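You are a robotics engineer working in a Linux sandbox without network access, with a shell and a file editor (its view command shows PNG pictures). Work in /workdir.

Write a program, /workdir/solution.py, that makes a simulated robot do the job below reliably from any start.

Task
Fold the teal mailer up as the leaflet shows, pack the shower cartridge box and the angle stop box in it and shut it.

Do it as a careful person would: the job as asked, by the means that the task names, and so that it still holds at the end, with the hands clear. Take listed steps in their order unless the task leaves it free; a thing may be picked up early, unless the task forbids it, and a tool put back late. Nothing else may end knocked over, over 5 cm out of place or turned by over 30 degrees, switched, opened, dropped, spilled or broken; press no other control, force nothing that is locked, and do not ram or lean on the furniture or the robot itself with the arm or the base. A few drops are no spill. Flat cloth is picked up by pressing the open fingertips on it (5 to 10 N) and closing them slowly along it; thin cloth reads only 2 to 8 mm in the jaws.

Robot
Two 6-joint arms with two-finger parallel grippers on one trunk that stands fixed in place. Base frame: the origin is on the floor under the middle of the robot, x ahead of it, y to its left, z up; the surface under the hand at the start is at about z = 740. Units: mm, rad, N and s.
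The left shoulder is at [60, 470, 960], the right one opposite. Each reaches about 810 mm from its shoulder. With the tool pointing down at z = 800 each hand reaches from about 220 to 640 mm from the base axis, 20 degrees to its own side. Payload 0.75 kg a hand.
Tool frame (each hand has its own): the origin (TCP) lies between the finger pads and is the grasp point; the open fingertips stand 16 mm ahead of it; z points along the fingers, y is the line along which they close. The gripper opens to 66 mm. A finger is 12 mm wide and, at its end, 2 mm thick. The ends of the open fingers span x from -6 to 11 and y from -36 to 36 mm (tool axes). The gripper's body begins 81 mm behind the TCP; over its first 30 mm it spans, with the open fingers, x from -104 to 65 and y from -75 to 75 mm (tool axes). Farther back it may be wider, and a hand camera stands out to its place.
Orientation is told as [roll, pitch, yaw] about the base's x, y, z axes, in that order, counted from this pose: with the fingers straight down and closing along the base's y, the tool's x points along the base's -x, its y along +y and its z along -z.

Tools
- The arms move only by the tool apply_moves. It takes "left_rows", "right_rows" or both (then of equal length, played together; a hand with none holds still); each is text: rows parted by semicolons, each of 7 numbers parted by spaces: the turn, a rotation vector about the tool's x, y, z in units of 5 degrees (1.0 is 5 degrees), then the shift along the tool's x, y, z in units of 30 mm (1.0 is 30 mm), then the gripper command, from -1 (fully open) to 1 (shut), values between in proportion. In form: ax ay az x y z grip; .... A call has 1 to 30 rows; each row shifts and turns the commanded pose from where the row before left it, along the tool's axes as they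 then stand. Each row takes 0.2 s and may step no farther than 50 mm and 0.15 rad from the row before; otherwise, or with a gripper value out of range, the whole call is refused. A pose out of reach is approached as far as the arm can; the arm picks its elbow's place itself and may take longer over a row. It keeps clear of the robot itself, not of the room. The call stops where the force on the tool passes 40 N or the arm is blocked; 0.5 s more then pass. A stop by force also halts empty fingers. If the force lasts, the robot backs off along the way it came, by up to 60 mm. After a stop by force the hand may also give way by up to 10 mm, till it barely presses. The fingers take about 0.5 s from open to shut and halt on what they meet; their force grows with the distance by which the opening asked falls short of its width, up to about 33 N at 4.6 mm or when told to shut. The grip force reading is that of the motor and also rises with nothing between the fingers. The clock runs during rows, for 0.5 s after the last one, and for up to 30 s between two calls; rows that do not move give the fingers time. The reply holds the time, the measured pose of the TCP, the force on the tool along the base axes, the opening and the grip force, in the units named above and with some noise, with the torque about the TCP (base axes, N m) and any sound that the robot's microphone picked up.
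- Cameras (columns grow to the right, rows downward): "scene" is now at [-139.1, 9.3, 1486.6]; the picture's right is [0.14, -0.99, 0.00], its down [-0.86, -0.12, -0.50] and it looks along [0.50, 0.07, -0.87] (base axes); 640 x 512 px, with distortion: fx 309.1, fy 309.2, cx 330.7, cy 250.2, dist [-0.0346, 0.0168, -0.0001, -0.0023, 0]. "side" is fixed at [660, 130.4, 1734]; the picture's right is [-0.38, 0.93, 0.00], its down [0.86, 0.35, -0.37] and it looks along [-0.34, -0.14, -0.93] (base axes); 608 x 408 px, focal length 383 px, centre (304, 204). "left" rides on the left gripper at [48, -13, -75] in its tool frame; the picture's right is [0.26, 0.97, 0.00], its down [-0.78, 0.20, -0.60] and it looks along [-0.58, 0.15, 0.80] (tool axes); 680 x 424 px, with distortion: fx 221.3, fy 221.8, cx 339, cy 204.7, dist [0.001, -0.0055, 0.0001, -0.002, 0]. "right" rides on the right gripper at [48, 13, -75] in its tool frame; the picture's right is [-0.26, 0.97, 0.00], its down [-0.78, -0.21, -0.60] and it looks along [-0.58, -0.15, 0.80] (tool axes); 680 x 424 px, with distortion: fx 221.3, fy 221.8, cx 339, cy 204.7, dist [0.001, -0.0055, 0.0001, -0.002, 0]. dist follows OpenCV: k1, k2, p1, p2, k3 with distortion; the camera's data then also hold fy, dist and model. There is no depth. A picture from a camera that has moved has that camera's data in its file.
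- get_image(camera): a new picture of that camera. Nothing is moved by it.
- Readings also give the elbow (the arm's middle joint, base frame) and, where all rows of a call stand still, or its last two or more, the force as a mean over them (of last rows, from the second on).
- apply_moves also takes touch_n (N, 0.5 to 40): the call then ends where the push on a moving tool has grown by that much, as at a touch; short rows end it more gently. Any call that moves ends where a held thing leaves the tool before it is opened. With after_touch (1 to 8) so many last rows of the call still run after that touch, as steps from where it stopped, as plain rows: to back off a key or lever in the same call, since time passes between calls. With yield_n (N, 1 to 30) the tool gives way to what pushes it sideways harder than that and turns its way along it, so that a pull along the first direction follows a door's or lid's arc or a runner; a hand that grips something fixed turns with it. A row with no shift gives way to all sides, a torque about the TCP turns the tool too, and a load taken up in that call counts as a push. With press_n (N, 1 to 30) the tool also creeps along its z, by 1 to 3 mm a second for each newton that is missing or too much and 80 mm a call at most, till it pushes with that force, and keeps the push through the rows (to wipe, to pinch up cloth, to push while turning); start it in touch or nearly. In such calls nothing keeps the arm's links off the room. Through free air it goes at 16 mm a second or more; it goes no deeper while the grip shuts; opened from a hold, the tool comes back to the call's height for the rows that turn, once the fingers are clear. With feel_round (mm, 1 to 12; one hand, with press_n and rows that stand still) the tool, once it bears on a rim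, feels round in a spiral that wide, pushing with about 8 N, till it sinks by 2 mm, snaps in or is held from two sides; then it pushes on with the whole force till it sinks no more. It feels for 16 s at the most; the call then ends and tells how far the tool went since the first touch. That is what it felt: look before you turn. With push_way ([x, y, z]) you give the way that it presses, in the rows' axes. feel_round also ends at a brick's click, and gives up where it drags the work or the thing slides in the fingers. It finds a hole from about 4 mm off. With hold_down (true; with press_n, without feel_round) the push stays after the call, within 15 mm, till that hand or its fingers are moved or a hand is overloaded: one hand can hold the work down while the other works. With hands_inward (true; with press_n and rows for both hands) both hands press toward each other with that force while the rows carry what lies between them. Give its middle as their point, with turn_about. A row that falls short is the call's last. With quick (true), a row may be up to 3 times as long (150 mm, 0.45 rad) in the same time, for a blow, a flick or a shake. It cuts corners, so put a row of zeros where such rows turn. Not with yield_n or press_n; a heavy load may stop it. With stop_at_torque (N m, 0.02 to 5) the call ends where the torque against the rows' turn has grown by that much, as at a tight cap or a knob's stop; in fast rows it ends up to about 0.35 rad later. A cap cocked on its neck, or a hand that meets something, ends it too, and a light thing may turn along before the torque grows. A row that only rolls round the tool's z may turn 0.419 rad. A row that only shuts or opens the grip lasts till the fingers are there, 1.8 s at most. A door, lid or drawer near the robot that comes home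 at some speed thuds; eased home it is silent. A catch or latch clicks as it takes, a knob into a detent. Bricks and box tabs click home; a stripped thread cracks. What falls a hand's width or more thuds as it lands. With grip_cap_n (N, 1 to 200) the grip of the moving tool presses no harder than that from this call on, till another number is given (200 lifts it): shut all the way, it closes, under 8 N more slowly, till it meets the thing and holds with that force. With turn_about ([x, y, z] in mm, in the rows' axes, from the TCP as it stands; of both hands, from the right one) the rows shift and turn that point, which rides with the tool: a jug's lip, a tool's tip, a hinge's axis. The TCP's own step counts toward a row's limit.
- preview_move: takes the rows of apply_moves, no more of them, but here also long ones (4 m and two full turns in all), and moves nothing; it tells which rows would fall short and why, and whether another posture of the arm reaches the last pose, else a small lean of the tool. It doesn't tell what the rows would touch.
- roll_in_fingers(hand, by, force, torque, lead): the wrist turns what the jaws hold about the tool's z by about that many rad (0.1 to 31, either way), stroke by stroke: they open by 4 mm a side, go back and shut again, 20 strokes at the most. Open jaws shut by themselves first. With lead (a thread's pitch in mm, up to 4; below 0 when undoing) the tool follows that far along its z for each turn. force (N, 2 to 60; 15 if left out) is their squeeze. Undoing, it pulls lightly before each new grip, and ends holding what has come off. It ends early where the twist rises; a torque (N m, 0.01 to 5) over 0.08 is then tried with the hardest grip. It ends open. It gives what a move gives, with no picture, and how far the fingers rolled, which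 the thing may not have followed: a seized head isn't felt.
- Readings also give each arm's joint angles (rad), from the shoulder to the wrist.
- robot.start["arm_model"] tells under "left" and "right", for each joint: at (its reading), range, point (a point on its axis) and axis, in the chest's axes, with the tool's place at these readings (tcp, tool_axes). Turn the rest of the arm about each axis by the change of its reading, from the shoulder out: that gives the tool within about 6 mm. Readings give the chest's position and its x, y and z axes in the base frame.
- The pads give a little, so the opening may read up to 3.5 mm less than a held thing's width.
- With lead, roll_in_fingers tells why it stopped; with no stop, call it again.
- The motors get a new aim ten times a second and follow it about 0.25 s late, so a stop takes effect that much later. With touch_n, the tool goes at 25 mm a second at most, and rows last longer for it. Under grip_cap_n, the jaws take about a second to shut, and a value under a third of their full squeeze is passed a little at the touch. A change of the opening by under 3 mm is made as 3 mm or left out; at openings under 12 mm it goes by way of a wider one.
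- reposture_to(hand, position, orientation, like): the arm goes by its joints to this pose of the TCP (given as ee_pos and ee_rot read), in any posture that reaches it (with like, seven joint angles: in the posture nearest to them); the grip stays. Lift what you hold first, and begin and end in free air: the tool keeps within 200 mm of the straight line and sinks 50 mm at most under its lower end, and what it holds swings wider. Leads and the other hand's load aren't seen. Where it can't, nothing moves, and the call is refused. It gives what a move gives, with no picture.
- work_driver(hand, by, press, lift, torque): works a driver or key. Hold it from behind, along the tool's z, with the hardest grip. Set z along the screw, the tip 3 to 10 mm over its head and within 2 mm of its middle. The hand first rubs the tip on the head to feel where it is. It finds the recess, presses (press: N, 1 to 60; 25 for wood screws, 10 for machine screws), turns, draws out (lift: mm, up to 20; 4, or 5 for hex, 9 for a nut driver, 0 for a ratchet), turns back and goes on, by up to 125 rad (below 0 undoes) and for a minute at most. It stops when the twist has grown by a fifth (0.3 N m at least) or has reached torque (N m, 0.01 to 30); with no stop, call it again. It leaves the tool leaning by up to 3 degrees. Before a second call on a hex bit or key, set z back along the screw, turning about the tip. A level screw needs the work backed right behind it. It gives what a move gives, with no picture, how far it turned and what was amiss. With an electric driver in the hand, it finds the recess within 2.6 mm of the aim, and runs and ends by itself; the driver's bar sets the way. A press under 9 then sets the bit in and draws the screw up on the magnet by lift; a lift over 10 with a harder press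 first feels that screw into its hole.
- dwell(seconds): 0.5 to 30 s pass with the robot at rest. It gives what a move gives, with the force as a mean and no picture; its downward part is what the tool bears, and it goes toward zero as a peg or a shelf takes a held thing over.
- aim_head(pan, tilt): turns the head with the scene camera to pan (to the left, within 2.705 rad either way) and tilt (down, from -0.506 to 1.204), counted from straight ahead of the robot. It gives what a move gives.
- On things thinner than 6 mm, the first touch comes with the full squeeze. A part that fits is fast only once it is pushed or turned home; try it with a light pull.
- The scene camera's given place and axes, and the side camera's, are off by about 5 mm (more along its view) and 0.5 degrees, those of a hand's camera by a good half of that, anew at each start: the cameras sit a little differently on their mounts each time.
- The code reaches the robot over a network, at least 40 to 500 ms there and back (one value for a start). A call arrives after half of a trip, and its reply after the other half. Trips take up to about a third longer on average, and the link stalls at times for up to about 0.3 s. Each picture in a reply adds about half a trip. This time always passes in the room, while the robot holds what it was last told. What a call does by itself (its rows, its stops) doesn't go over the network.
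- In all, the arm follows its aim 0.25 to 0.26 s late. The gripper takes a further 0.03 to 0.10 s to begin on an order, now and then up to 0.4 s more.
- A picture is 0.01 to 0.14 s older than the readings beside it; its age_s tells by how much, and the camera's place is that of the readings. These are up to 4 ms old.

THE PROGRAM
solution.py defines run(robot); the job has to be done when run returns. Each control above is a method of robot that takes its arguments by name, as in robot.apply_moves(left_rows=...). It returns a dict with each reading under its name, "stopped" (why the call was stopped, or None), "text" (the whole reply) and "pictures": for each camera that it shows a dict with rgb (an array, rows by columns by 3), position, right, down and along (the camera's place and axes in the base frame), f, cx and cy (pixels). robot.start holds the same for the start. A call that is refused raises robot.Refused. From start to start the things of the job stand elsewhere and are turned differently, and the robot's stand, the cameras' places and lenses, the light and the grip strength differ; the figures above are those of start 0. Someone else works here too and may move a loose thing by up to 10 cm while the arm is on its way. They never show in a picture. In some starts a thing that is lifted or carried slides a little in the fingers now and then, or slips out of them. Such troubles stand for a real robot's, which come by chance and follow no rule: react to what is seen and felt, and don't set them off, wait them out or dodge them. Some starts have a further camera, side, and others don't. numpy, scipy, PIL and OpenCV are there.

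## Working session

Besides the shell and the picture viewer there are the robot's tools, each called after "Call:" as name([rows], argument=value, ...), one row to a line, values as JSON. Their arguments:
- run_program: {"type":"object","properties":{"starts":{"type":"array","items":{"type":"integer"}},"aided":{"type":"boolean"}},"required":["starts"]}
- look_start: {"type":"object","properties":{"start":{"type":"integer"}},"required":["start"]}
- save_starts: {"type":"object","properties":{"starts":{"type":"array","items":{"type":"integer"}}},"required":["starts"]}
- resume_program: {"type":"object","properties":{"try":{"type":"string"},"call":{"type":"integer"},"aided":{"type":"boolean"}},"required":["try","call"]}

Start 0 reads:
time_s: 0.0
left_ee_pos: [335.6, 111.9, 1036.3]
left_ee_rot: [0.017, 0.014, -0.002]
left_ft_force: [-0.9, 0.4, -0.2]
left_moment: [0.0, 0.0, -0.04]
left_opening: 66.0
left_finger_force: 0.0
left_joint angles: [0.915, 0.342, 0.0, 1.183, 0.002, 1.639, 0.911]
left_elbow: [155.9, 346.1, 1223.1]
right_ee_pos: [267.7, -108.4, 1073.2]
right_ee_rot: [-0.019, 0.012, 0.005]
right_ft_force: [0.6, -0.4, 1.2]
right_moment: [-0.04, -0.01, 0.04]
right_opening: 66.0
right_finger_force: 0.0
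right_joint angles: [1.049, 0.218, 0.0, 1.241, 0.002, 1.703, 1.044]
right_elbow: [121.0, -363.0, 1239.9]
chest position: [-0.0, 0.1, 960.0]
chest axes: [[1.0, 0.0, 0.0], [0.0, 1.0, 0.0], [0.0, 0.0, 1.0]]
head pan, tilt: [0.136, 1.045]
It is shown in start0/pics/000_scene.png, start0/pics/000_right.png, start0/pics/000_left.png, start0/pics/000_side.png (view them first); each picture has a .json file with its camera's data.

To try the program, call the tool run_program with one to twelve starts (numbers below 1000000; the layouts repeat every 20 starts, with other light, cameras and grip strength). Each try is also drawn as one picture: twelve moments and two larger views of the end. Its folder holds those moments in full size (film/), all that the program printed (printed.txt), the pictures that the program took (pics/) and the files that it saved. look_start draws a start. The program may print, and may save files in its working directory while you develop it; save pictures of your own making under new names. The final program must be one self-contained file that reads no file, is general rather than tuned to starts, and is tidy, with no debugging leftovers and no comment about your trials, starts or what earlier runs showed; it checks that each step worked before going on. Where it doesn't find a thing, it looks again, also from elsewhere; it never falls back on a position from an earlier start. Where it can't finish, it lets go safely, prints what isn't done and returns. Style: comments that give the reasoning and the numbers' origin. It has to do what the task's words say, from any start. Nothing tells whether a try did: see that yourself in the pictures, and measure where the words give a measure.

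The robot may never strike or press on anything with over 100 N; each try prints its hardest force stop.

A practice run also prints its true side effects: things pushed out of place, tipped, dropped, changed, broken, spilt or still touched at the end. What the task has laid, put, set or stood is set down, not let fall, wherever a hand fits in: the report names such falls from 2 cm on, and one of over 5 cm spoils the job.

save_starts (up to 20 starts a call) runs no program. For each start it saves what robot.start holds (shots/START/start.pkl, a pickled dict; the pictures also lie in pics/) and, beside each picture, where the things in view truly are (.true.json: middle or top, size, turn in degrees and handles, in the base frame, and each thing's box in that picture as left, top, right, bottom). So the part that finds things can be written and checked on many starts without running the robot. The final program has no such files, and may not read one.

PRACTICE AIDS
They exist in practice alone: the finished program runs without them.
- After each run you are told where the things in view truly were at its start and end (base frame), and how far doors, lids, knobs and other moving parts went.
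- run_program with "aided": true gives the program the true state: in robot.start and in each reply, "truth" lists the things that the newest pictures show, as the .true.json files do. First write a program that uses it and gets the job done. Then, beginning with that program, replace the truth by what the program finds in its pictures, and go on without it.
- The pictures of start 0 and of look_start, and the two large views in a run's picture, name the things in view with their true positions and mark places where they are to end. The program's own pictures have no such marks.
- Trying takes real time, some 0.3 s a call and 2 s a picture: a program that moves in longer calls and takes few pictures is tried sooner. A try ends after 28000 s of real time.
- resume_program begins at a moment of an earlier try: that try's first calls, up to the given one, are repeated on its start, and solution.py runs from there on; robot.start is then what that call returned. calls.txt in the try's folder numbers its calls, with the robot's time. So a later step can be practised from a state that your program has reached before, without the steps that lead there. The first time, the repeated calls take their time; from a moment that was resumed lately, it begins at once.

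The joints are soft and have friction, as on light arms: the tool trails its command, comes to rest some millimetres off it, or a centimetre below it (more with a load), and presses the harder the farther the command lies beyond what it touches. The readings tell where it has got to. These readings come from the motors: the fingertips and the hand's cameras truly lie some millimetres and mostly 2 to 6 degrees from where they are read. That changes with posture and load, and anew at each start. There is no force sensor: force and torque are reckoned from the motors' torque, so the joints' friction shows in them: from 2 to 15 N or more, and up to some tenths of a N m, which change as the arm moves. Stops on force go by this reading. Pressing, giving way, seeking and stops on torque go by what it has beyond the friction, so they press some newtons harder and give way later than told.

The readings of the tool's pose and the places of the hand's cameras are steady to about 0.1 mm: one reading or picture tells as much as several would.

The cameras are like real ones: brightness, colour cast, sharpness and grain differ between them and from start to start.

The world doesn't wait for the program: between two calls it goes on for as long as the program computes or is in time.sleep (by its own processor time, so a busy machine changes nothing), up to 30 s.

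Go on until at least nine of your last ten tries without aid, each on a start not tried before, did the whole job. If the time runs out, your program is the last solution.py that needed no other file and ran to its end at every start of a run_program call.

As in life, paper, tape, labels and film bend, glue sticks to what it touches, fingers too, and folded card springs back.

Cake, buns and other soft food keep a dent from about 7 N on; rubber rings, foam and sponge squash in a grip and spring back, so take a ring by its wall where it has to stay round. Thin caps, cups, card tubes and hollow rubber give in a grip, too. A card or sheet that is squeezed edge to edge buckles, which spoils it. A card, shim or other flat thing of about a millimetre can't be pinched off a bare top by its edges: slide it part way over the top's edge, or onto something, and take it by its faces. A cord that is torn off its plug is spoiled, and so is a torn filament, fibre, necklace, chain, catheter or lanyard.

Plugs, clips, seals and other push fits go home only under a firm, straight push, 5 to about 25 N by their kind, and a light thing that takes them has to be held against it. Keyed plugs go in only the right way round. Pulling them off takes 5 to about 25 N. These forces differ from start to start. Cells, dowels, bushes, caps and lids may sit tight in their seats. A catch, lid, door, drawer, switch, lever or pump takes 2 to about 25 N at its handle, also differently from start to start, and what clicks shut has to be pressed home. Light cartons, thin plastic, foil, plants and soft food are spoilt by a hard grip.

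```bash
cd /workdir; ls -laR . | head -50; cat start0/pics/*.json; nproc; free -g; python3 -V
```

```text
.:
total 16
drwxr-xr-x  4 agent agent 4096 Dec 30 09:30 .
drwxr-xr-x 22 root  root  4096 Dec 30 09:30 ..
drwxr-xr-x  2 agent agent 4096 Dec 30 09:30 pics
drwxr-xr-x  3 agent agent 4096 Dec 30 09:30 start0

./pics:
total 8
drwxr-xr-x 2 agent agent 4096 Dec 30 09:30 .
drwxr-xr-x 4 agent agent 4096 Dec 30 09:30 ..

./start0:
total 12
drwxr-xr-x 3 agent agent 4096 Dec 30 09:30 .
drwxr-xr-x 4 agent agent 4096 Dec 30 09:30 ..
drwxr-xr-x 2 agent agent 4096 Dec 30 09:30 pics

./start0/pics:
total 1632
drwxr-xr-x 2 agent agent   4096 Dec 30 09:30 .
drwxr-xr-x 3 agent agent   4096 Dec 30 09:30 ..
-rw-r--r-- 1 agent agent    272 Jan  1  1970 000_left.json
-rw-r--r-- 1 agent agent 377178 Jan  1  1970 000_left.png
-rw-r--r-- 1 agent agent    275 Jan  1  1970 000_right.json
-rw-r--r-- 1 agent agent 408474 Jan  1  1970 000_right.png
-rw-r--r-- 1 agent agent    275 Jan  1  1970 000_scene.json
-rw-r--r-- 1 agent agent 446294 Jan  1  1970 000_scene.png
-rw-r--r-- 1 agent agent    196 Jan  1  1970 000_side.json
-rw-r--r-- 1 agent agent 406161 Jan  1  1970 000_side.png
{"position": [288.2, 98.3, 1111.8], "right": [-0.2538, 0.9671, 0.0202], "down": [0.7849, 0.1936, 0.5886], "along": [0.5653, 0.1653, -0.8081], "f": 221.3, "cx": 339.0, "cy": 204.7, "fy": 221.8, "dist": [0.001, -0.0055, 0.0001, -0.002, 0], "model": "radial", "age_s": 0.042}{"position": [220.5, -94.1, 1147.5], "right": [0.2502, 0.9679, -0.0214], "down": [0.7844, -0.1897, 0.5905], "along": [0.5676, -0.1647, -0.8067], "f": 221.3, "cx": 339.0, "cy": 204.7, "fy": 221.8, "dist": [0.001, -0.0055, 0.0001, -0.002, 0], "model": "radial", "age_s": 0.041}{"position": [-139.1, 9.3, 1486.6], "right": [0.1363, -0.9907, 0.0], "down": [-0.8572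, -0.1179, -0.5013], "along": [0.4967, 0.0683, -0.8653], "f": 309.1, "cx": 330.7, "cy": 250.2, "fy": 309.2, "dist": [-0.0346, 0.0168, -0.0001, -0.0023, 0], "model": "radial", "age_s": 0.031}{"position": [660.0, 130.4, 1734.0], "right": [-0.3755, 0.9268, 0.0], "down": [0.8608, 0.3488, -0.3708], "along": [-0.3436, -0.1392, -0.9287], "f": 383.2, "cx": 304.0, "cy": 204.0, "age_s": 0.115}2
               total        used        free      shared  buff/cache   available
Mem:               3           0           3           0           0           3
Swap:              0           0           0
Python 3.13.15
```

View /workdir/start0/pics/000_scene.png

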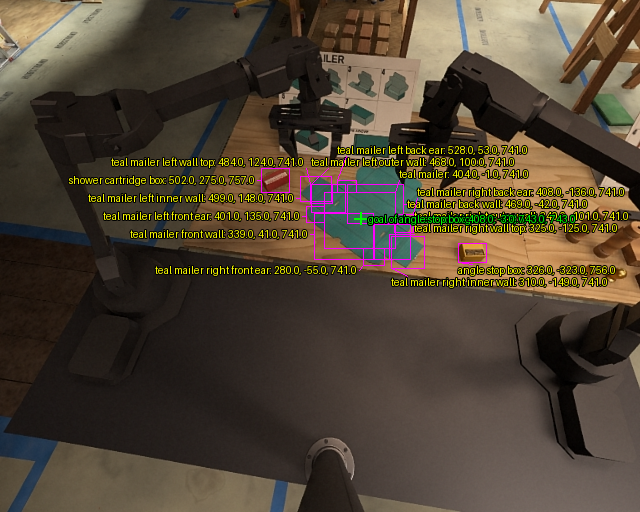

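View /workdir/start0/pics/000_right.png

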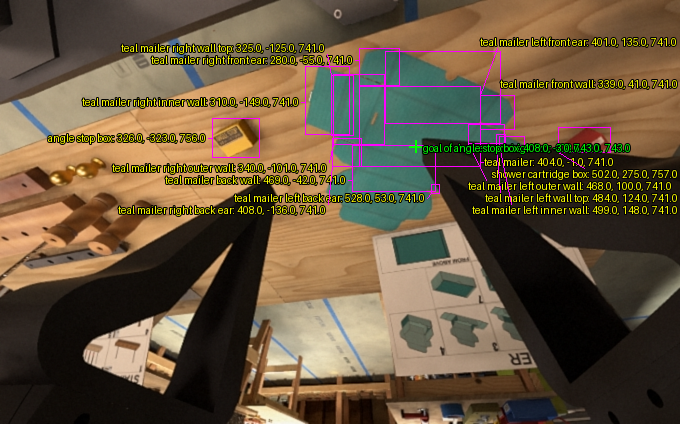

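View /workdir/start0/pics/000_left.png

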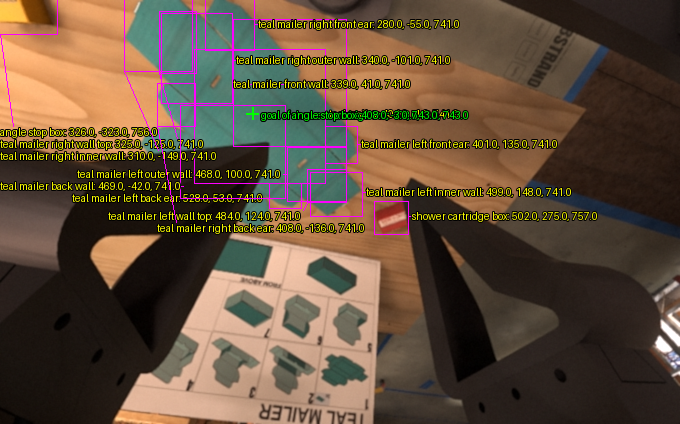

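View /workdir/start0/pics/000_side.png

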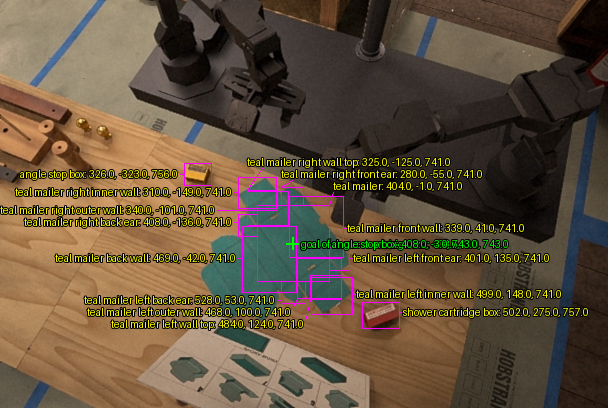

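Call:
save_starts(starts=[0,1,2,3,4,5,6,7,8,9,10,11,12,13,14,15,16,17,18,19])

```text
shots/0: start.pkl, pics/000_scene.true.json, pics/000_right.true.json, pics/000_left.true.json, pics/000_side.true.json
shots/1: start.pkl, pics/000_scene.true.json, pics/000_right.true.json, pics/000_left.true.json, pics/000_side.true.json
shots/2: start.pkl, pics/000_scene.true.json, pics/000_right.true.json, pics/000_left.true.json, pics/000_side.true.json
shots/3: start.pkl, pics/000_scene.true.json, pics/000_right.true.json, pics/000_left.true.json, pics/000_side.true.json
shots/4: start.pkl, pics/000_scene.true.json, pics/000_right.true.json, pics/000_left.true.json, pics/000_side.true.json
shots/5: start.pkl, pics/000_scene.true.json, pics/000_right.true.json, pics/000_left.true.json, pics/000_side.true.json
shots/6: start.pkl, pics/000_scene.true.json, pics/000_right.true.json, pics/000_left.true.json, pics/000_side.true.json
shots/7: start.pkl, pics/000_scene.true.json, pics/000_right.true.json, pics/000_left.true.json, pics/000_side.true.json
shots/8: start.pkl, pics/000_scene.true.json, pics/000_right.true.json, pics/000_left.true.json, pics/000_side.true.json
shots/9: start.pkl, pics/000_scene.true.json, pics/000_right.true.json, pics/000_left.true.json, pics/000_side.true.json
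shots/10: start.pkl, pics/000_scene.true.json, pics/000_right.true.json, pics/000_left.true.json, pics/000_side.true.json
shots/11: start.pkl, pics/000_scene.true.json, pics/000_right.true.json, pics/000_left.true.json, pics/000_side.true.json
shots/12: start.pkl, pics/000_scene.true.json, pics/000_right.true.json, pics/000_left.true.json, pics/000_side.true.json
shots/13: start.pkl, pics/000_scene.true.json, pics/000_right.true.json, pics/000_left.true.json, pics/000_side.true.json
shots/14: start.pkl, pics/000_scene.true.json, pics/000_right.true.json, pics/000_left.true.json, pics/000_side.true.json
shots/15: start.pkl, pics/000_scene.true.json, pics/000_right.true.json, pics/000_left.true.json, pics/000_side.true.json
shots/16: start.pkl, pics/000_scene.true.json, pics/000_right.true.json, pics/000_left.true.json, pics/000_side.true.json
shots/17: start.pkl, pics/000_scene.true.json, pics/000_right.true.json, pics/000_left.true.json, pics/000_side.true.json
shots/18: start.pkl, pics/000_scene.true.json, pics/000_right.true.json, pics/000_left.true.json, pics/000_side.true.json
shots/19: start.pkl, pics/000_scene.true.json, pics/000_right.true.json, pics/000_left.true.json, pics/000_side.true.json
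```

```bash
cd /workdir; ls shots/0 shots/0/pics; cat shots/0/pics/000_scene.true.json; python3 -c "
import pickle
d=pickle.load(open('shots/0/start.pkl','rb'))
for k,v in d.items():
    if k=='pictures':
        for c,p in v.items(): print(c,{a:(b if a!='rgb' else b.shape) for a,b in p.items()})
    else: print(k,repr(v))
"
```

```text
shots/0:
pics
start.pkl

shots/0/pics:
000_left.json
000_left.png
000_left.true.json
000_right.json
000_right.png
000_right.true.json
000_scene.json
000_scene.png
000_scene.true.json
000_side.json
000_side.png
000_side.true.json
{"time_s": 0.0, "things": [{"name": "teal mailer", "centre": [404.0, -1.0, 741.0], "size": [186.0, 103.0, 3.0], "yaw": -122.0, "tilt": 0, "foot_top_z": [740.0, 743.0], "box": [324, 192, 395, 248]}, {"name": "shower cartridge box", "centre": [502.0, 275.0, 757.0], "size": [80.0, 36.0, 34.0], "yaw": 131.0, "tilt": 0, "foot_top_z": [740.0, 774.0], "box": [261, 168, 289, 192]}, {"name": "teal mailer inside", "top": [408.0, -3.0, 743.0], "size": [142.0, 76.0], "yaw": -122.0}, {"name": "angle stop box", "centre": [326.0, -323.0, 756.0], "size": [58.0, 44.0, 32.0], "yaw": 99.0, "tilt": 0, "foot_top_z": [740.0, 772.0], "box": [458, 243, 486, 262]}, {"name": "teal mailer left front ear", "centre": [401.0, 135.0, 741.0], "handles": [[413.0, 147.0, 741.0]], "moves": "turns", "axis": [0.84, -0.54, 0.0], "pivot": [387.0, 117.0, 741.0], "now": -0.0, "shut_open": [90.0, 0.0], "box": [306, 206, 324, 222]}, {"name": "teal mailer front wall", "centre": [339.0, 41.0, 741.0], "moves": "turns", "axis": [0.54, 0.84, 0.0], "pivot": [361.0, 27.0, 741.0], "now": 0.0, "shut_open": [90.0, 0.0], "box": [314, 213, 373, 259]}, {"name": "teal mailer left outer wall", "centre": [468.0, 100.0, 741.0], "moves": "turns", "axis": [0.84, -0.54, 0.0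], "pivot": [454.0, 78.0, 741.0], "now": -0.0, "shut_open": [90.0, 0.0], "box": [311, 184, 345, 212]}, {"name": "teal mailer left wall top", "centre": [484.0, 124.0, 741.0], "moves": "turns", "axis": [0.84, -0.54, 0.0], "pivot": [482.0, 121.0, 741.0], "now": -0.0, "shut_open": [90.0, 0.0], "box": [310, 184, 332, 203]}, {"name": "teal mailer right front ear", "centre": [280.0, -55.0, 741.0], "handles": [[274.0, -71.0, 741.0]], "moves": "turns", "axis": [-0.84, 0.54, 0.0], "pivot": [290.0, -35.0, 741.0], "now": -0.0, "shut_open": [90.0, 0.0], "box": [363, 248, 384, 265]}, {"name": "teal mailer right wall top", "centre": [325.0, -125.0, 741.0], "moves": "turns", "axis": [-0.84, 0.54, 0.0], "pivot": [327.0, -122.0, 741.0], "now": -0.0, "shut_open": [90.0, 0.0], "box": [389, 234, 410, 259]}, {"name": "teal mailer right inner wall", "centre": [310.0, -149.0, 741.0], "handles": [[300.0, -164.0, 741.0]], "moves": "turns", "axis": [-0.84, 0.54, 0.0], "pivot": [323.0, -128.0, 741.0], "now": 0.0, "shut_open": [90.0, 0.0], "box": [391, 236, 424, 268]}, {"name": "teal mailer right outer wall", "centre": [340.0, -101.0, 741.0], "moves": "turns", "axis": [-0.84, 0.54, 0.0], "pivot": [354.0, -79.0, 741.0], "now": -0.0, "shut_open": [90.0, 0.0], "box": [374, 224, 410, 259]}, {"name": "teal mailer left inner wall", "centre": [499.0, 148.0, 741.0], "handles": [[508.0, 162.0, 741.0]], "moves": "turns", "axis": [0.84, -0.54, 0.0], "pivot": [485.0, 127.0, 741.0], "now": 0.0, "shut_open": [90.0, 0.0], "box": [300, 176, 331, 201]}, {"name": "teal mailer left back ear", "centre": [528.0, 53.0, 741.0], "handles": [[534.0, 70.0, 741.0]], "moves": "turns", "axis": [0.84, -0.54, 0.0], "pivot": [518.0, 33.0, 741.0], "now": 0.0, "shut_open": [90.0, 0.0], "box": [337, 180, 356, 192]}, {"name": "teal mailer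 back wall", "centre": [469.0, -42.0, 741.0], "moves": "turns", "axis": [-0.54, -0.84, 0.0], "pivot": [448.0, -28.0, 741.0], "now": -0.0, "shut_open": [90.0, 0.0], "box": [347, 184, 403, 223]}, {"name": "teal mailer right back ear", "centre": [408.0, -136.0, 741.0], "handles": [[395.0, -148.0, 741.0]], "moves": "turns", "axis": [-0.84, 0.54, 0.0], "pivot": [422.0, -118.0, 741.0], "now": 0.0, "shut_open": [90.0, 0.0], "box": [394, 214, 413, 232]}]}stopped None
text 'time_s: 0.0\nleft_ee_pos: [335.6, 111.9, 1036.3]\nleft_ee_rot: [0.017, 0.014, -0.002]\nleft_ft_force: [-0.9, 0.4, -0.2]\nleft_moment: [0.0, 0.0, -0.04]\nleft_opening: 66.0\nleft_finger_force: 0.0\nleft_joint angles: [0.915, 0.342, 0.0, 1.183, 0.002, 1.639, 0.911]\nleft_elbow: [155.9, 346.1, 1223.1]\nright_ee_pos: [267.7, -108.4, 1073.2]\nright_ee_rot: [-0.019, 0.012, 0.005]\nright_ft_force: [0.6, -0.4, 1.2]\nright_moment: [-0.04, -0.01, 0.04]\nright_opening: 66.0\nright_finger_force: 0.0\nright_joint angles: [1.049, 0.218, 0.0, 1.241, 0.002, 1.703, 1.044]\nright_elbow: [121.0, -363.0, 1239.9]\nchest position: [-0.0, 0.1, 960.0]\nchest axes: [[1.0, 0.0, 0.0], [0.0, 1.0, 0.0], [0.0, 0.0, 1.0]]\nhead pan, tilt: [0.136, 1.045]'
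time_s 0.0
left_ee_pos [335.6, 111.9, 1036.3]
left_ee_rot [0.017, 0.014, -0.002]
left_ft_force [-0.9, 0.4, -0.2]
left_moment [0.0, 0.0, -0.04]
left_opening 66.0
left_finger_force 0.0
left_joint angles [0.915, 0.342, 0.0, 1.183, 0.002, 1.639, 0.911]
left_elbow [155.9, 346.1, 1223.1]
right_ee_pos [267.7, -108.4, 1073.2]
right_ee_rot [-0.019, 0.012, 0.005]
right_ft_force [0.6, -0.4, 1.2]
right_moment [-0.04, -0.01, 0.04]
right_opening 66.0
right_finger_force 0.0
right_joint angles [1.049, 0.218, 0.0, 1.241, 0.002, 1.703, 1.044]
right_elbow [121.0, -363.0, 1239.9]
chest position [-0.0, 0.1, 960.0]
chest axes [[1.0, 0.0, 0.0], [0.0, 1.0, 0.0], [0.0, 0.0, 1.0]]
head pan, tilt [0.136, 1.045]
scene {'position': array([-139.1,    9.3, 1486.6]), 'right': array([ 0.1363, -0.9907,  0.    ]), 'down': array([-0.8572, -0.1179, -0.5013]), 'along': array([ 0.4967,  0.0683, -0.8653]), 'f': 309.1, 'cx': 330.7, 'cy': 250.2, 'fy': 309.2, 'dist': array([-0.0346,  0.0168, -0.0001, -0.0023,  0.    ]), 'model': 'radial', 'age_s': 0.031, 'rgb': (512, 640, 3)}
right {'position': array([ 220.5,  -94.1, 1147.5]), 'right': array([ 0.2502,  0.9679, -0.0214]), 'down': array([ 0.7844, -0.1897,  0.5905]), 'along': array([ 0.5676, -0.1647, -0.8067]), 'f': 221.3, 'cx': 339.0, 'cy': 204.7, 'fy': 221.8, 'dist': array([ 0.001 , -0.0055,  0.0001, -0.002 ,  0.    ]), 'model': 'radial', 'age_s': 0.041, 'rgb': (424, 680, 3)}
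left {'position': array([ 288.2,   98.3, 1111.8]), 'right': array([-0.2538,  0.9671,  0.0202]), 'down': array([0.7849, 0.1936, 0.5886]), 'along': array([ 0.5653,  0.1653, -0.8081]), 'f': 221.3, 'cx': 339.0, 'cy': 204.7, 'fy': 221.8, 'dist': array([ 0.001 , -0.0055,  0.0001, -0.002 ,  0.    ]), 'model': 'radial', 'age_s': 0.042, 'rgb': (424, 680, 3)}
side {'position': array([ 660. ,  130.4, 1734. ]), 'right': array([-0.3755,  0.9268,  0.    ]), 'down': array([ 0.8608,  0.3488, -0.3708]), 'along': array([-0.3436, -0.1392, -0.9287]), 'f': 383.2, 'cx': 304.0, 'cy': 204.0, 'age_s': 0.115, 'rgb': (408, 608, 3)}
arm_model {'left': {'at': [0.91438, 0.34208, 0.0, 1.18386, 0.00122, 1.63886, 0.91089], 'range': [[-3.05433, 3.05433], [-1.81514, 1.22173], [0.0, 0.0], [0.03491, 3.10669], [-3.05433, 3.05433], [-1.8326, 2.19911], [-3.05433, 3.05433]], 'point': [[60.0, 470.0, -48.0], [60.0, 470.0, 0.0], [60.0, 470.0, 0.0], [155.6, 345.9, 262.7], [277.6, 187.6, 271.6], [338.5, 108.4, 276.1], [337.0, 110.3, 171.4]], 'axis': [[0.0, 0.0, -1.0], [0.7922, 0.6103, 0.0], [0.0, 0.0, 0.0], [0.7922, 0.6103, 0.0], [-0.6097, 0.7914, -0.0449], [0.7922, 0.6103, -0.0012], [0.0151, -0.0177, 0.9997]], 'slides': [False, False, False, False, False, False, False], 'tcp': [335.6, 112.0, 76.4], 'tool_axes': [[-0.9999, 0.0026, 0.0144], [0.0029, 0.9998, 0.0176], [-0.0143, 0.0177, -0.9997]]}, 'right': {'at': [1.04859, 0.21886, 0.0, 1.24163, 0.00192, 1.70396, 1.04283], 'range': [[-3.05433, 3.05433], [-1.81514, 1.22173], [0.0, 0.0], [0.03491, 3.10669], [-3.05433, 3.05433], [-1.8326, 2.19911], [-3.05433, 3.05433]], 'point': [[60.0, -470.0, -48.1], [60.0, -470.0, 0.0], [60.0, -470.0, 0.0], [121.5, -363.2, 279.9], [220.6, -190.9, 302.0], [270.2, -104.7, 313.0], [268.8, -106.7, 208.3]], 'axis': [[0.0, 0.0, 1.0], [-0.8667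, 0.4988, 0.0], [0.0, 0.0, 0.0], [-0.8667, 0.4988, 0.0], [0.4957, 0.8615, 0.1102], [-0.8668, 0.4986, 0.0019], [-0.013, -0.0188, -0.9997]], 'slides': [False, False, False, False, False, False, False], 'tcp': [267.7, -108.5, 113.3], 'tool_axes': [[-0.9999, -0.0051, 0.0123], [-0.0053, 0.9998, -0.0187], [-0.0122, -0.0188, -0.9997]]}}
```

```bash
cd /workdir; cat > tools.py <<'EOF'
import json,glob,pickle,numpy as np
def truth(s):
    out={}
    for f in glob.glob(f'shots/{s}/pics/*.true.json'):
        for t in json.load(open(f))['things']: out[t['name']]=t
    return out
EOF
python3 -c "
from tools import *
import os
for s in range(20):
    T=truth(s)
    m=T['teal mailer'];
    print(s,os.path.exists(f'shots/{s}/pics/000_side.png'),m['centre'],m['size'],m['yaw'],T['teal mailer inside']['size'],[ (k,T[k]['centre'],T[k]['size'],T[k]['yaw']) for k in T if 'mailer' not in k])
    print('     ',sorted(k[12:] for k in T if 'mailer' in k))
"
python3 -c "
from PIL import Image
import numpy as np
ims=[Image.open(f'/workdir/shots/{s}/pics/000_scene.png') for s in range(20)]
print([i.size for i in ims])
W=Image.new('RGB',(640*3,512*2))
for k in range(6): W.paste(ims[k],(640*(k%3),512*(k//3)))
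W.save('/workdir/pics/m0.png')
"
```

```text
0 True [404.0, -1.0, 741.0] [186.0, 103.0, 3.0] -122.0 [142.0, 76.0] [('shower cartridge box', [502.0, 275.0, 757.0], [80.0, 36.0, 34.0], 131.0), ('angle stop box', [326.0, -323.0, 756.0], [58.0, 44.0, 32.0], 99.0)]
      ['', 'back wall', 'front wall', 'inside', 'left back ear', 'left front ear', 'left inner wall', 'left outer wall', 'left wall top', 'right back ear', 'right front ear', 'right inner wall', 'right outer wall', 'right wall top']
1 True [416.0, -28.0, 741.0] [186.0, 103.0, 3.0] -24.0 [142.0, 76.0] [('shower cartridge box', [460.0, 250.0, 757.0], [80.0, 36.0, 34.0], -22.0), ('angle stop box', [311.0, -308.0, 756.0], [58.0, 44.0, 32.0], 32.0)]
      ['', 'back wall', 'front wall', 'inside', 'left back ear', 'left front ear', 'left inner wall', 'left lid wing', 'left outer wall', 'left wall top', 'lid', 'right front ear', 'right outer wall', 'tuck flap']
2 True [402.0, 60.0, 741.0] [186.0, 103.0, 3.0] -75.0 [142.0, 76.0] [('shower cartridge box', [311.0, 343.0, 757.0], [80.0, 36.0, 34.0], -133.0), ('angle stop box', [256.0, -370.0, 756.0], [58.0, 44.0, 32.0], 118.0)]
      ['', 'back wall', 'front wall', 'inside', 'left back ear', 'left front ear', 'left inner wall', 'left outer wall', 'left wall top', 'right back ear', 'right front ear', 'right inner wall', 'right outer wall', 'right wall top']
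3 True [358.0, -99.0, 741.0] [186.0, 103.0, 3.0] 19.0 [142.0, 76.0] [('shower cartridge box', [346.0, 382.0, 757.0], [80.0, 36.0, 34.0], 163.0), ('angle stop box', [437.0, -299.0, 756.0], [58.0, 44.0, 32.0], 116.0)]
      ['', 'back wall', 'front wall', 'inside', 'left front ear', 'left inner wall', 'left lid wing', 'left outer wall', 'left wall top', 'lid', 'right front ear', 'right lid wing', 'right outer wall', 'tuck flap']
4 True [424.0, -47.0, 741.0] [186.0, 103.0, 3.0] -151.0 [142.0, 76.0] [('shower cartridge box', [475.0, 375.0, 757.0], [80.0, 36.0, 34.0], -70.0), ('angle stop box', [242.0, -294.0, 756.0], [58.0, 44.0, 32.0], -167.0)]
      ['', 'back wall', 'front wall', 'inside', 'left back ear', 'left lid wing', 'lid', 'right back ear', 'right front ear', 'right inner wall', 'right lid wing', 'right outer wall', 'right wall top', 'tuck flap']
5 True [402.0, -22.0, 741.0] [186.0, 103.0, 3.0] -88.0 [142.0, 76.0] [('shower cartridge box', [488.0, 238.0, 757.0], [80.0, 36.0, 34.0], -36.0), ('angle stop box', [405.0, -358.0, 756.0], [58.0, 44.0, 32.0], 173.0)]
      ['', 'front wall', 'inside', 'left back ear', 'left front ear', 'left inner wall', 'left outer wall', 'left wall top', 'right back ear', 'right front ear', 'right inner wall', 'right lid wing', 'right outer wall', 'right wall top']
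6 True [391.0, -81.0, 741.0] [186.0, 103.0, 3.0] -11.0 [142.0, 76.0] [('shower cartridge box', [489.0, 262.0, 757.0], [80.0, 36.0, 34.0], -20.0), ('angle stop box', [365.0, -397.0, 756.0], [58.0, 44.0, 32.0], -121.0)]
      ['', 'back wall', 'front wall', 'inside', 'left back ear', 'left front ear', 'left inner wall', 'left lid wing', 'left outer wall', 'left wall top', 'lid', 'right back ear', 'right lid wing', 'tuck flap']
7 True [490.0, 40.0, 741.0] [186.0, 103.0, 3.0] 88.0 [142.0, 76.0] [('shower cartridge box', [314.0, 315.0, 757.0], [80.0, 36.0, 34.0], -68.0), ('angle stop box', [548.0, -311.0, 756.0], [58.0, 44.0, 32.0], -163.0)]
      ['', 'back wall', 'inside', 'left back ear', 'left inner wall', 'left lid wing', 'left wall top', 'lid', 'right back ear', 'right inner wall', 'right lid wing', 'right outer wall', 'right wall top', 'tuck flap']
8 True [367.0, -35.0, 741.0] [186.0, 103.0, 3.0] -109.0 [142.0, 76.0] [('shower cartridge box', [486.0, 309.0, 757.0], [80.0, 36.0, 34.0], -95.0), ('angle stop box', [446.0, -330.0, 756.0], [58.0, 44.0, 32.0], -8.0)]
      ['', 'front wall', 'inside', 'left back ear', 'left front ear', 'left inner wall', 'left lid wing', 'left outer wall', 'left wall top', 'right back ear', 'right front ear', 'right inner wall', 'right outer wall', 'right wall top']
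9 True [375.0, -78.0, 741.0] [186.0, 103.0, 3.0] 18.0 [142.0, 76.0] [('shower cartridge box', [335.0, 304.0, 757.0], [80.0, 36.0, 34.0], -24.0), ('angle stop box', [380.0, -305.0, 756.0], [58.0, 44.0, 32.0], 60.0)]
      ['', 'back wall', 'front wall', 'inside', 'left front ear', 'left inner wall', 'left lid wing', 'left outer wall', 'left wall top', 'lid', 'right front ear', 'right lid wing', 'right outer wall', 'tuck flap']
10 True [417.0, -20.0, 741.0] [186.0, 103.0, 3.0] -149.0 [142.0, 76.0] [('shower cartridge box', [569.0, 288.0, 757.0], [80.0, 36.0, 34.0], -104.0), ('angle stop box', [447.0, -310.0, 756.0], [58.0, 44.0, 32.0], 75.0)]
      ['', 'back wall', 'front wall', 'inside', 'left front ear', 'left lid wing', 'lid', 'right back ear', 'right front ear', 'right inner wall', 'right lid wing', 'right outer wall', 'right wall top', 'tuck flap']
11 True [326.0, -75.0, 741.0] [186.0, 103.0, 3.0] -74.0 [142.0, 76.0] [('shower cartridge box', [273.0, 240.0, 757.0], [80.0, 36.0, 34.0], -54.0), ('angle stop box', [273.0, -314.0, 756.0], [58.0, 44.0, 32.0], -64.0)]
      ['', 'back wall', 'inside', 'left back ear', 'left front ear', 'left inner wall', 'left lid wing', 'left outer wall', 'left wall top', 'lid', 'right front ear', 'right inner wall', 'right outer wall', 'right wall top']
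12 True [430.0, -68.0, 741.0] [186.0, 103.0, 3.0] -148.0 [142.0, 76.0] [('shower cartridge box', [384.0, 278.0, 757.0], [80.0, 36.0, 34.0], 46.0), ('angle stop box', [424.0, -353.0, 756.0], [58.0, 44.0, 32.0], 31.0)]
      ['', 'front wall', 'inside', 'left front ear', 'left inner wall', 'left outer wall', 'left wall top', 'lid', 'right back ear', 'right inner wall', 'right lid wing', 'right outer wall', 'right wall top', 'tuck flap']
13 True [390.0, 57.0, 741.0] [186.0, 103.0, 3.0] 153.0 [142.0, 76.0] [('shower cartridge box', [488.0, 237.0, 757.0], [80.0, 36.0, 34.0], 171.0), ('angle stop box', [576.0, -293.0, 756.0], [58.0, 44.0, 32.0], 42.0)]
      ['', 'back wall', 'front wall', 'inside', 'left front ear', 'left lid wing', 'lid', 'right back ear', 'right front ear', 'right inner wall', 'right lid wing', 'right outer wall', 'right wall top', 'tuck flap']
14 True [356.0, 101.0, 741.0] [186.0, 103.0, 3.0] 138.0 [142.0, 76.0] [('shower cartridge box', [375.0, 328.0, 757.0], [80.0, 36.0, 34.0], 42.0), ('angle stop box', [331.0, -380.0, 756.0], [58.0, 44.0, 32.0], -178.0)]
      ['', 'back wall', 'front wall', 'inside', 'left back ear', 'left inner wall', 'left lid wing', 'left outer wall', 'left wall top', 'lid', 'right front ear', 'right outer wall', 'right wall top', 'tuck flap']
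15 True [433.0, 12.0, 741.0] [186.0, 103.0, 3.0] 174.0 [142.0, 76.0] [('shower cartridge box', [408.0, 243.0, 757.0], [80.0, 36.0, 34.0], 36.0), ('angle stop box', [388.0, -328.0, 756.0], [58.0, 44.0, 32.0], 77.0)]
      ['', 'back wall', 'front wall', 'inside', 'left back ear', 'left lid wing', 'lid', 'right back ear', 'right front ear', 'right inner wall', 'right lid wing', 'right outer wall', 'right wall top', 'tuck flap']
16 True [424.0, -81.0, 741.0] [186.0, 103.0, 3.0] 118.0 [142.0, 76.0] [('shower cartridge box', [331.0, 225.0, 757.0], [80.0, 36.0, 34.0], 151.0), ('angle stop box', [532.0, -380.0, 756.0], [58.0, 44.0, 32.0], 94.0)]
      ['', 'back wall', 'inside', 'left back ear', 'left front ear', 'left inner wall', 'left lid wing', 'left outer wall', 'left wall top', 'right back ear', 'right front ear', 'right inner wall', 'right outer wall', 'right wall top']
17 True [425.0, -11.0, 741.0] [186.0, 103.0, 3.0] 143.0 [142.0, 76.0] [('shower cartridge box', [545.0, 338.0, 757.0], [80.0, 36.0, 34.0], 106.0), ('angle stop box', [374.0, -317.0, 756.0], [58.0, 44.0, 32.0], 60.0)]
      ['', 'back wall', 'inside', 'left back ear', 'left lid wing', 'left outer wall', 'lid', 'right back ear', 'right front ear', 'right inner wall', 'right lid wing', 'right outer wall', 'right wall top', 'tuck flap']
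18 True [443.0, 106.0, 741.0] [186.0, 103.0, 3.0] 144.0 [142.0, 76.0] [('shower cartridge box', [368.0, 300.0, 757.0], [80.0, 36.0, 34.0], -139.0), ('angle stop box', [496.0, -334.0, 756.0], [58.0, 44.0, 32.0], 35.0)]
      ['', 'back wall', 'front wall', 'inside', 'left front ear', 'left lid wing', 'lid', 'right back ear', 'right front ear', 'right inner wall', 'right lid wing', 'right outer wall', 'right wall top', 'tuck flap']
19 True [430.0, -120.0, 741.0] [186.0, 103.0, 3.0] -19.0 [142.0, 76.0] [('shower cartridge box', [469.0, 285.0, 757.0], [80.0, 36.0, 34.0], 58.0), ('angle stop box', [503.0, -298.0, 756.0], [58.0, 44.0, 32.0], 28.0)]
      ['', 'back wall', 'front wall', 'inside', 'left back ear', 'left front ear', 'left inner wall', 'left lid wing', 'left outer wall', 'left wall top', 'lid', 'right front ear', 'right lid wing', 'tuck flap']
[(640, 512), (640, 512), (640, 512), (640, 512), (640, 512), (640, 512), (640, 512), (640, 512), (640, 512), (640, 512), (640, 512), (640, 512), (640, 512), (640, 512), (640, 512), (640, 512), (640, 512), (640, 512), (640, 512), (640, 512)]
```

View /workdir/pics/m0.png

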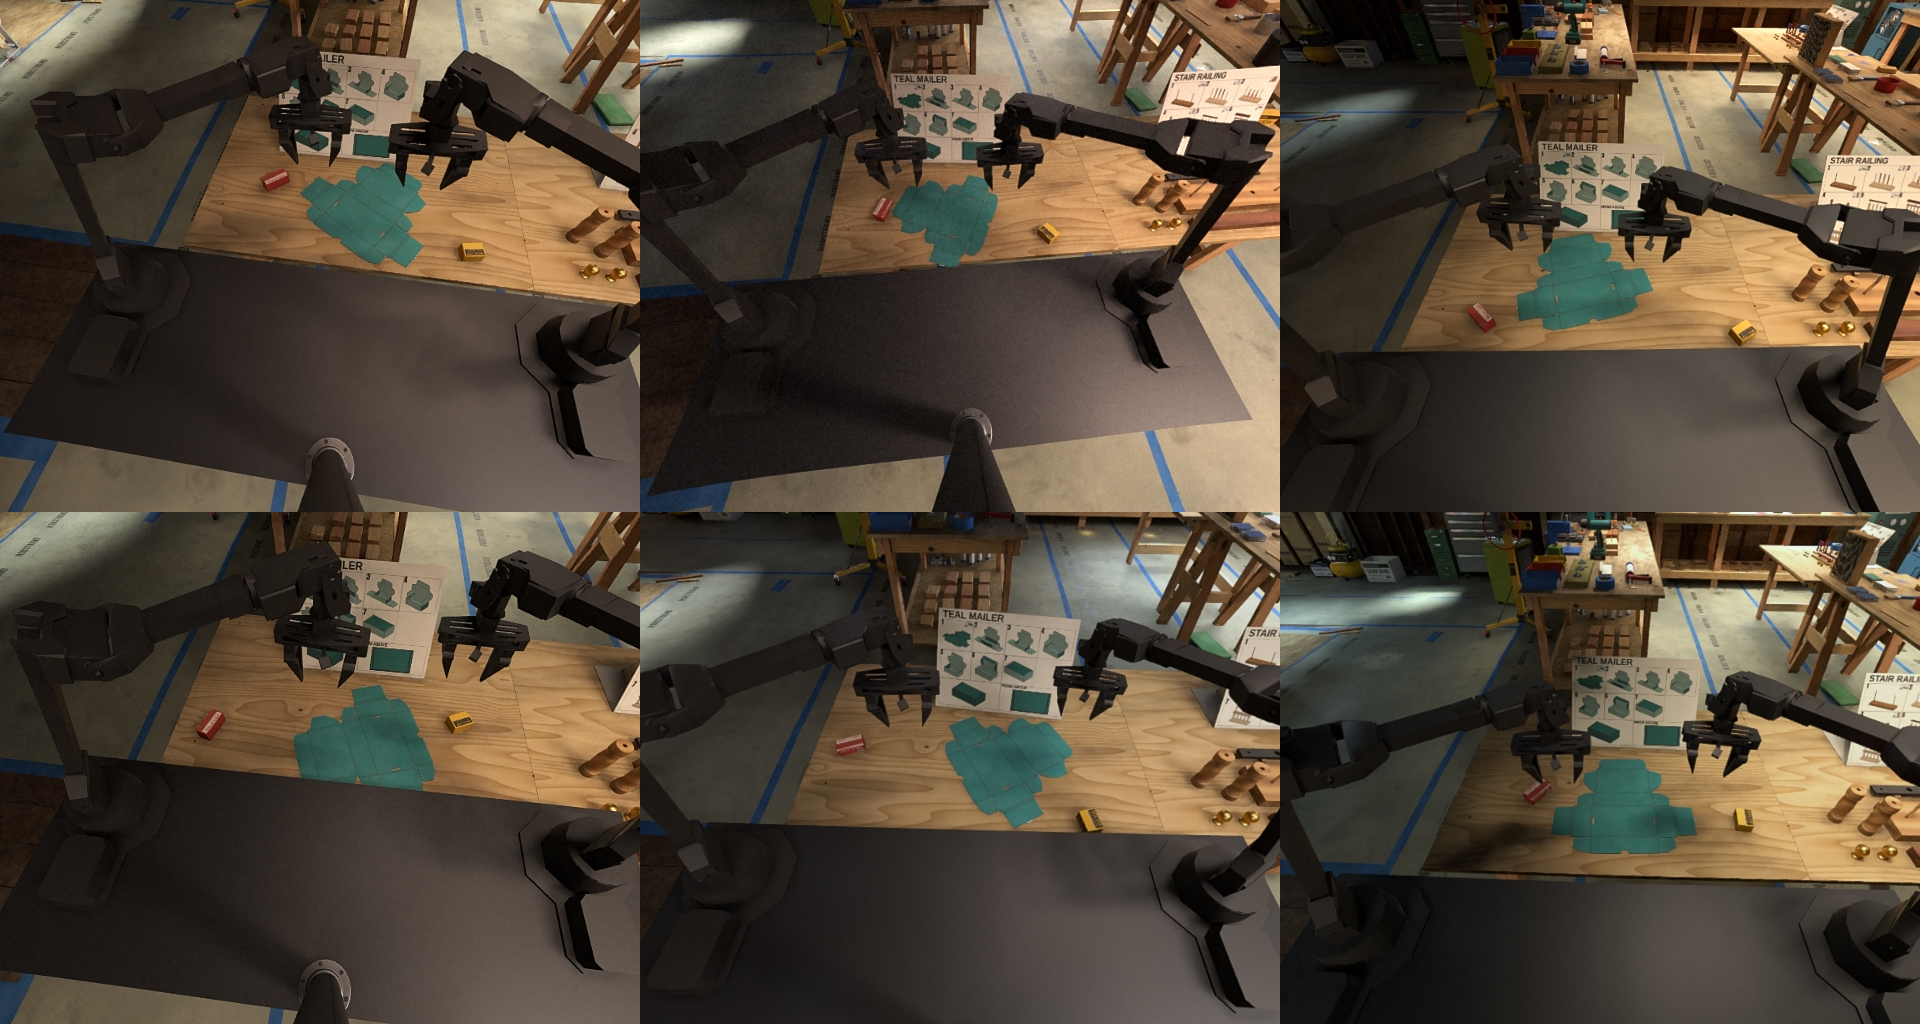

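```bash
cd /workdir; python3 -c "
from tools import *
from collections import defaultdict
D=defaultdict(list)
for s in range(20):
    T=truth(s)
    m=T['teal mailer']; c=np.array(m['centre'])
    # yaw from pivots
    a=np.radians(m['yaw']); R=np.array([[np.cos(a),-np.sin(a),0],[np.sin(a),np.cos(a),0],[0,0,1]])
    for k,t in T.items():
        if 'pivot' in t:
            D[k].append(np.r_[R.T@(np.array(t['centre'])-c),R.T@(np.array(t['pivot'])-c),R.T@np.array(t['axis']), R.T@(np.array(t['handles'][0])-c) if 'handles' in t else [0,0,0],t['shut_open']])
        if 'top' in t: D[k].append(R.T@(np.array(t['top'])-c))
np.set_printoptions(precision=1,suppress=True,linewidth=200)
for k in sorted(D): print(f'{k[12:]:18s}',len(D[k]),np.mean(D[k],0))
"
python3 -c "
from PIL import Image
im=Image.open('/workdir/shots/4/pics/000_scene.png').crop((280,80,460,220)).resize((1260,980),Image.LANCZOS); im.save('/workdir/pics/m0.png')
W=Image.new('RGB',(680*3,424*3))
for k in range(9): W.paste(Image.open(f'/workdir/shots/{k}/pics/000_left.png').rotate(180),(680*(k%3),424*(k//3)))
W.save('/workdir/pics/m1.png')
"
```

```text
back wall          17 [-0.2 77.3  0.  -0.1 51.5  0.   1.   0.   0.   0.   0.   0.  90.   0. ]
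front wall         16 [ -0.1 -76.7   0.   -0.  -51.5   0.   -1.    0.    0.    0.    0.    0.   90.    0. ]
inside             20 [-0.1  4.1  2. ]
left back ear      14 [-112.2   75.5    0.   -90.    77.7    0.     0.     1.     0.  -129.6   71.7    0.    90.     0. ]
left front ear     15 [-112.1  -75.7    0.   -90.   -77.7    0.    -0.     1.     0.  -129.4  -71.8    0.    90.     0. ]
left inner wall    14 [-175.9   -0.5    0.  -151.3   -0.4    0.    -0.     1.     0.  -193.3   -0.5    0.    90.     0. ]
left lid wing      16 [-100.5  153.2    0.   -82.4  150.7    0.    -0.     1.     0.  -116.4  164.     0.    90.     0. ]
left outer wall    14 [-119.    -0.4    0.   -93.4   -0.3    0.    -0.     1.     0.     0.     0.     0.    90.     0. ]
left wall top      14 [-148.    -0.4    0.  -144.4   -0.4    0.    -0.     1.     0.     0.     0.     0.    90.     0. ]
lid                15 [ -0.5 152.4   0.   -0.3 102.6   0.    1.    0.    0.    0.    0.    0.   90.    0. ]
right back ear     14 [112.1  75.5   0.   89.9  77.9   0.   -0.   -1.    0.  129.5  71.6   0.   90.    0. ]
right front ear    17 [112.1 -75.7   0.   89.8 -77.8   0.   -0.   -1.    0.  129.3 -71.7   0.   90.    0. ]
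right inner wall   14 [175.8  -0.1   0.  150.9  -0.1   0.   -0.   -1.    0.  193.1  -0.3   0.   90.    0. ]
right lid wing     13 [100.2 153.6   0.   81.8 151.    0.    0.   -1.    0.  116.  164.4   0.   90.    0. ]
right outer wall   18 [118.9   0.    0.   93.3   0.1   0.    0.   -1.    0.    0.    0.    0.   90.    0. ]
right wall top     15 [147.7  -0.1   0.  144.1  -0.1   0.   -0.   -1.    0.    0.    0.    0.   90.    0. ]
tuck flap          14 [ -0.3 224.1   0.   -0.5 202.1   0.    1.    0.    0.   -0.5 238.3   0.   90.    0. ]
```

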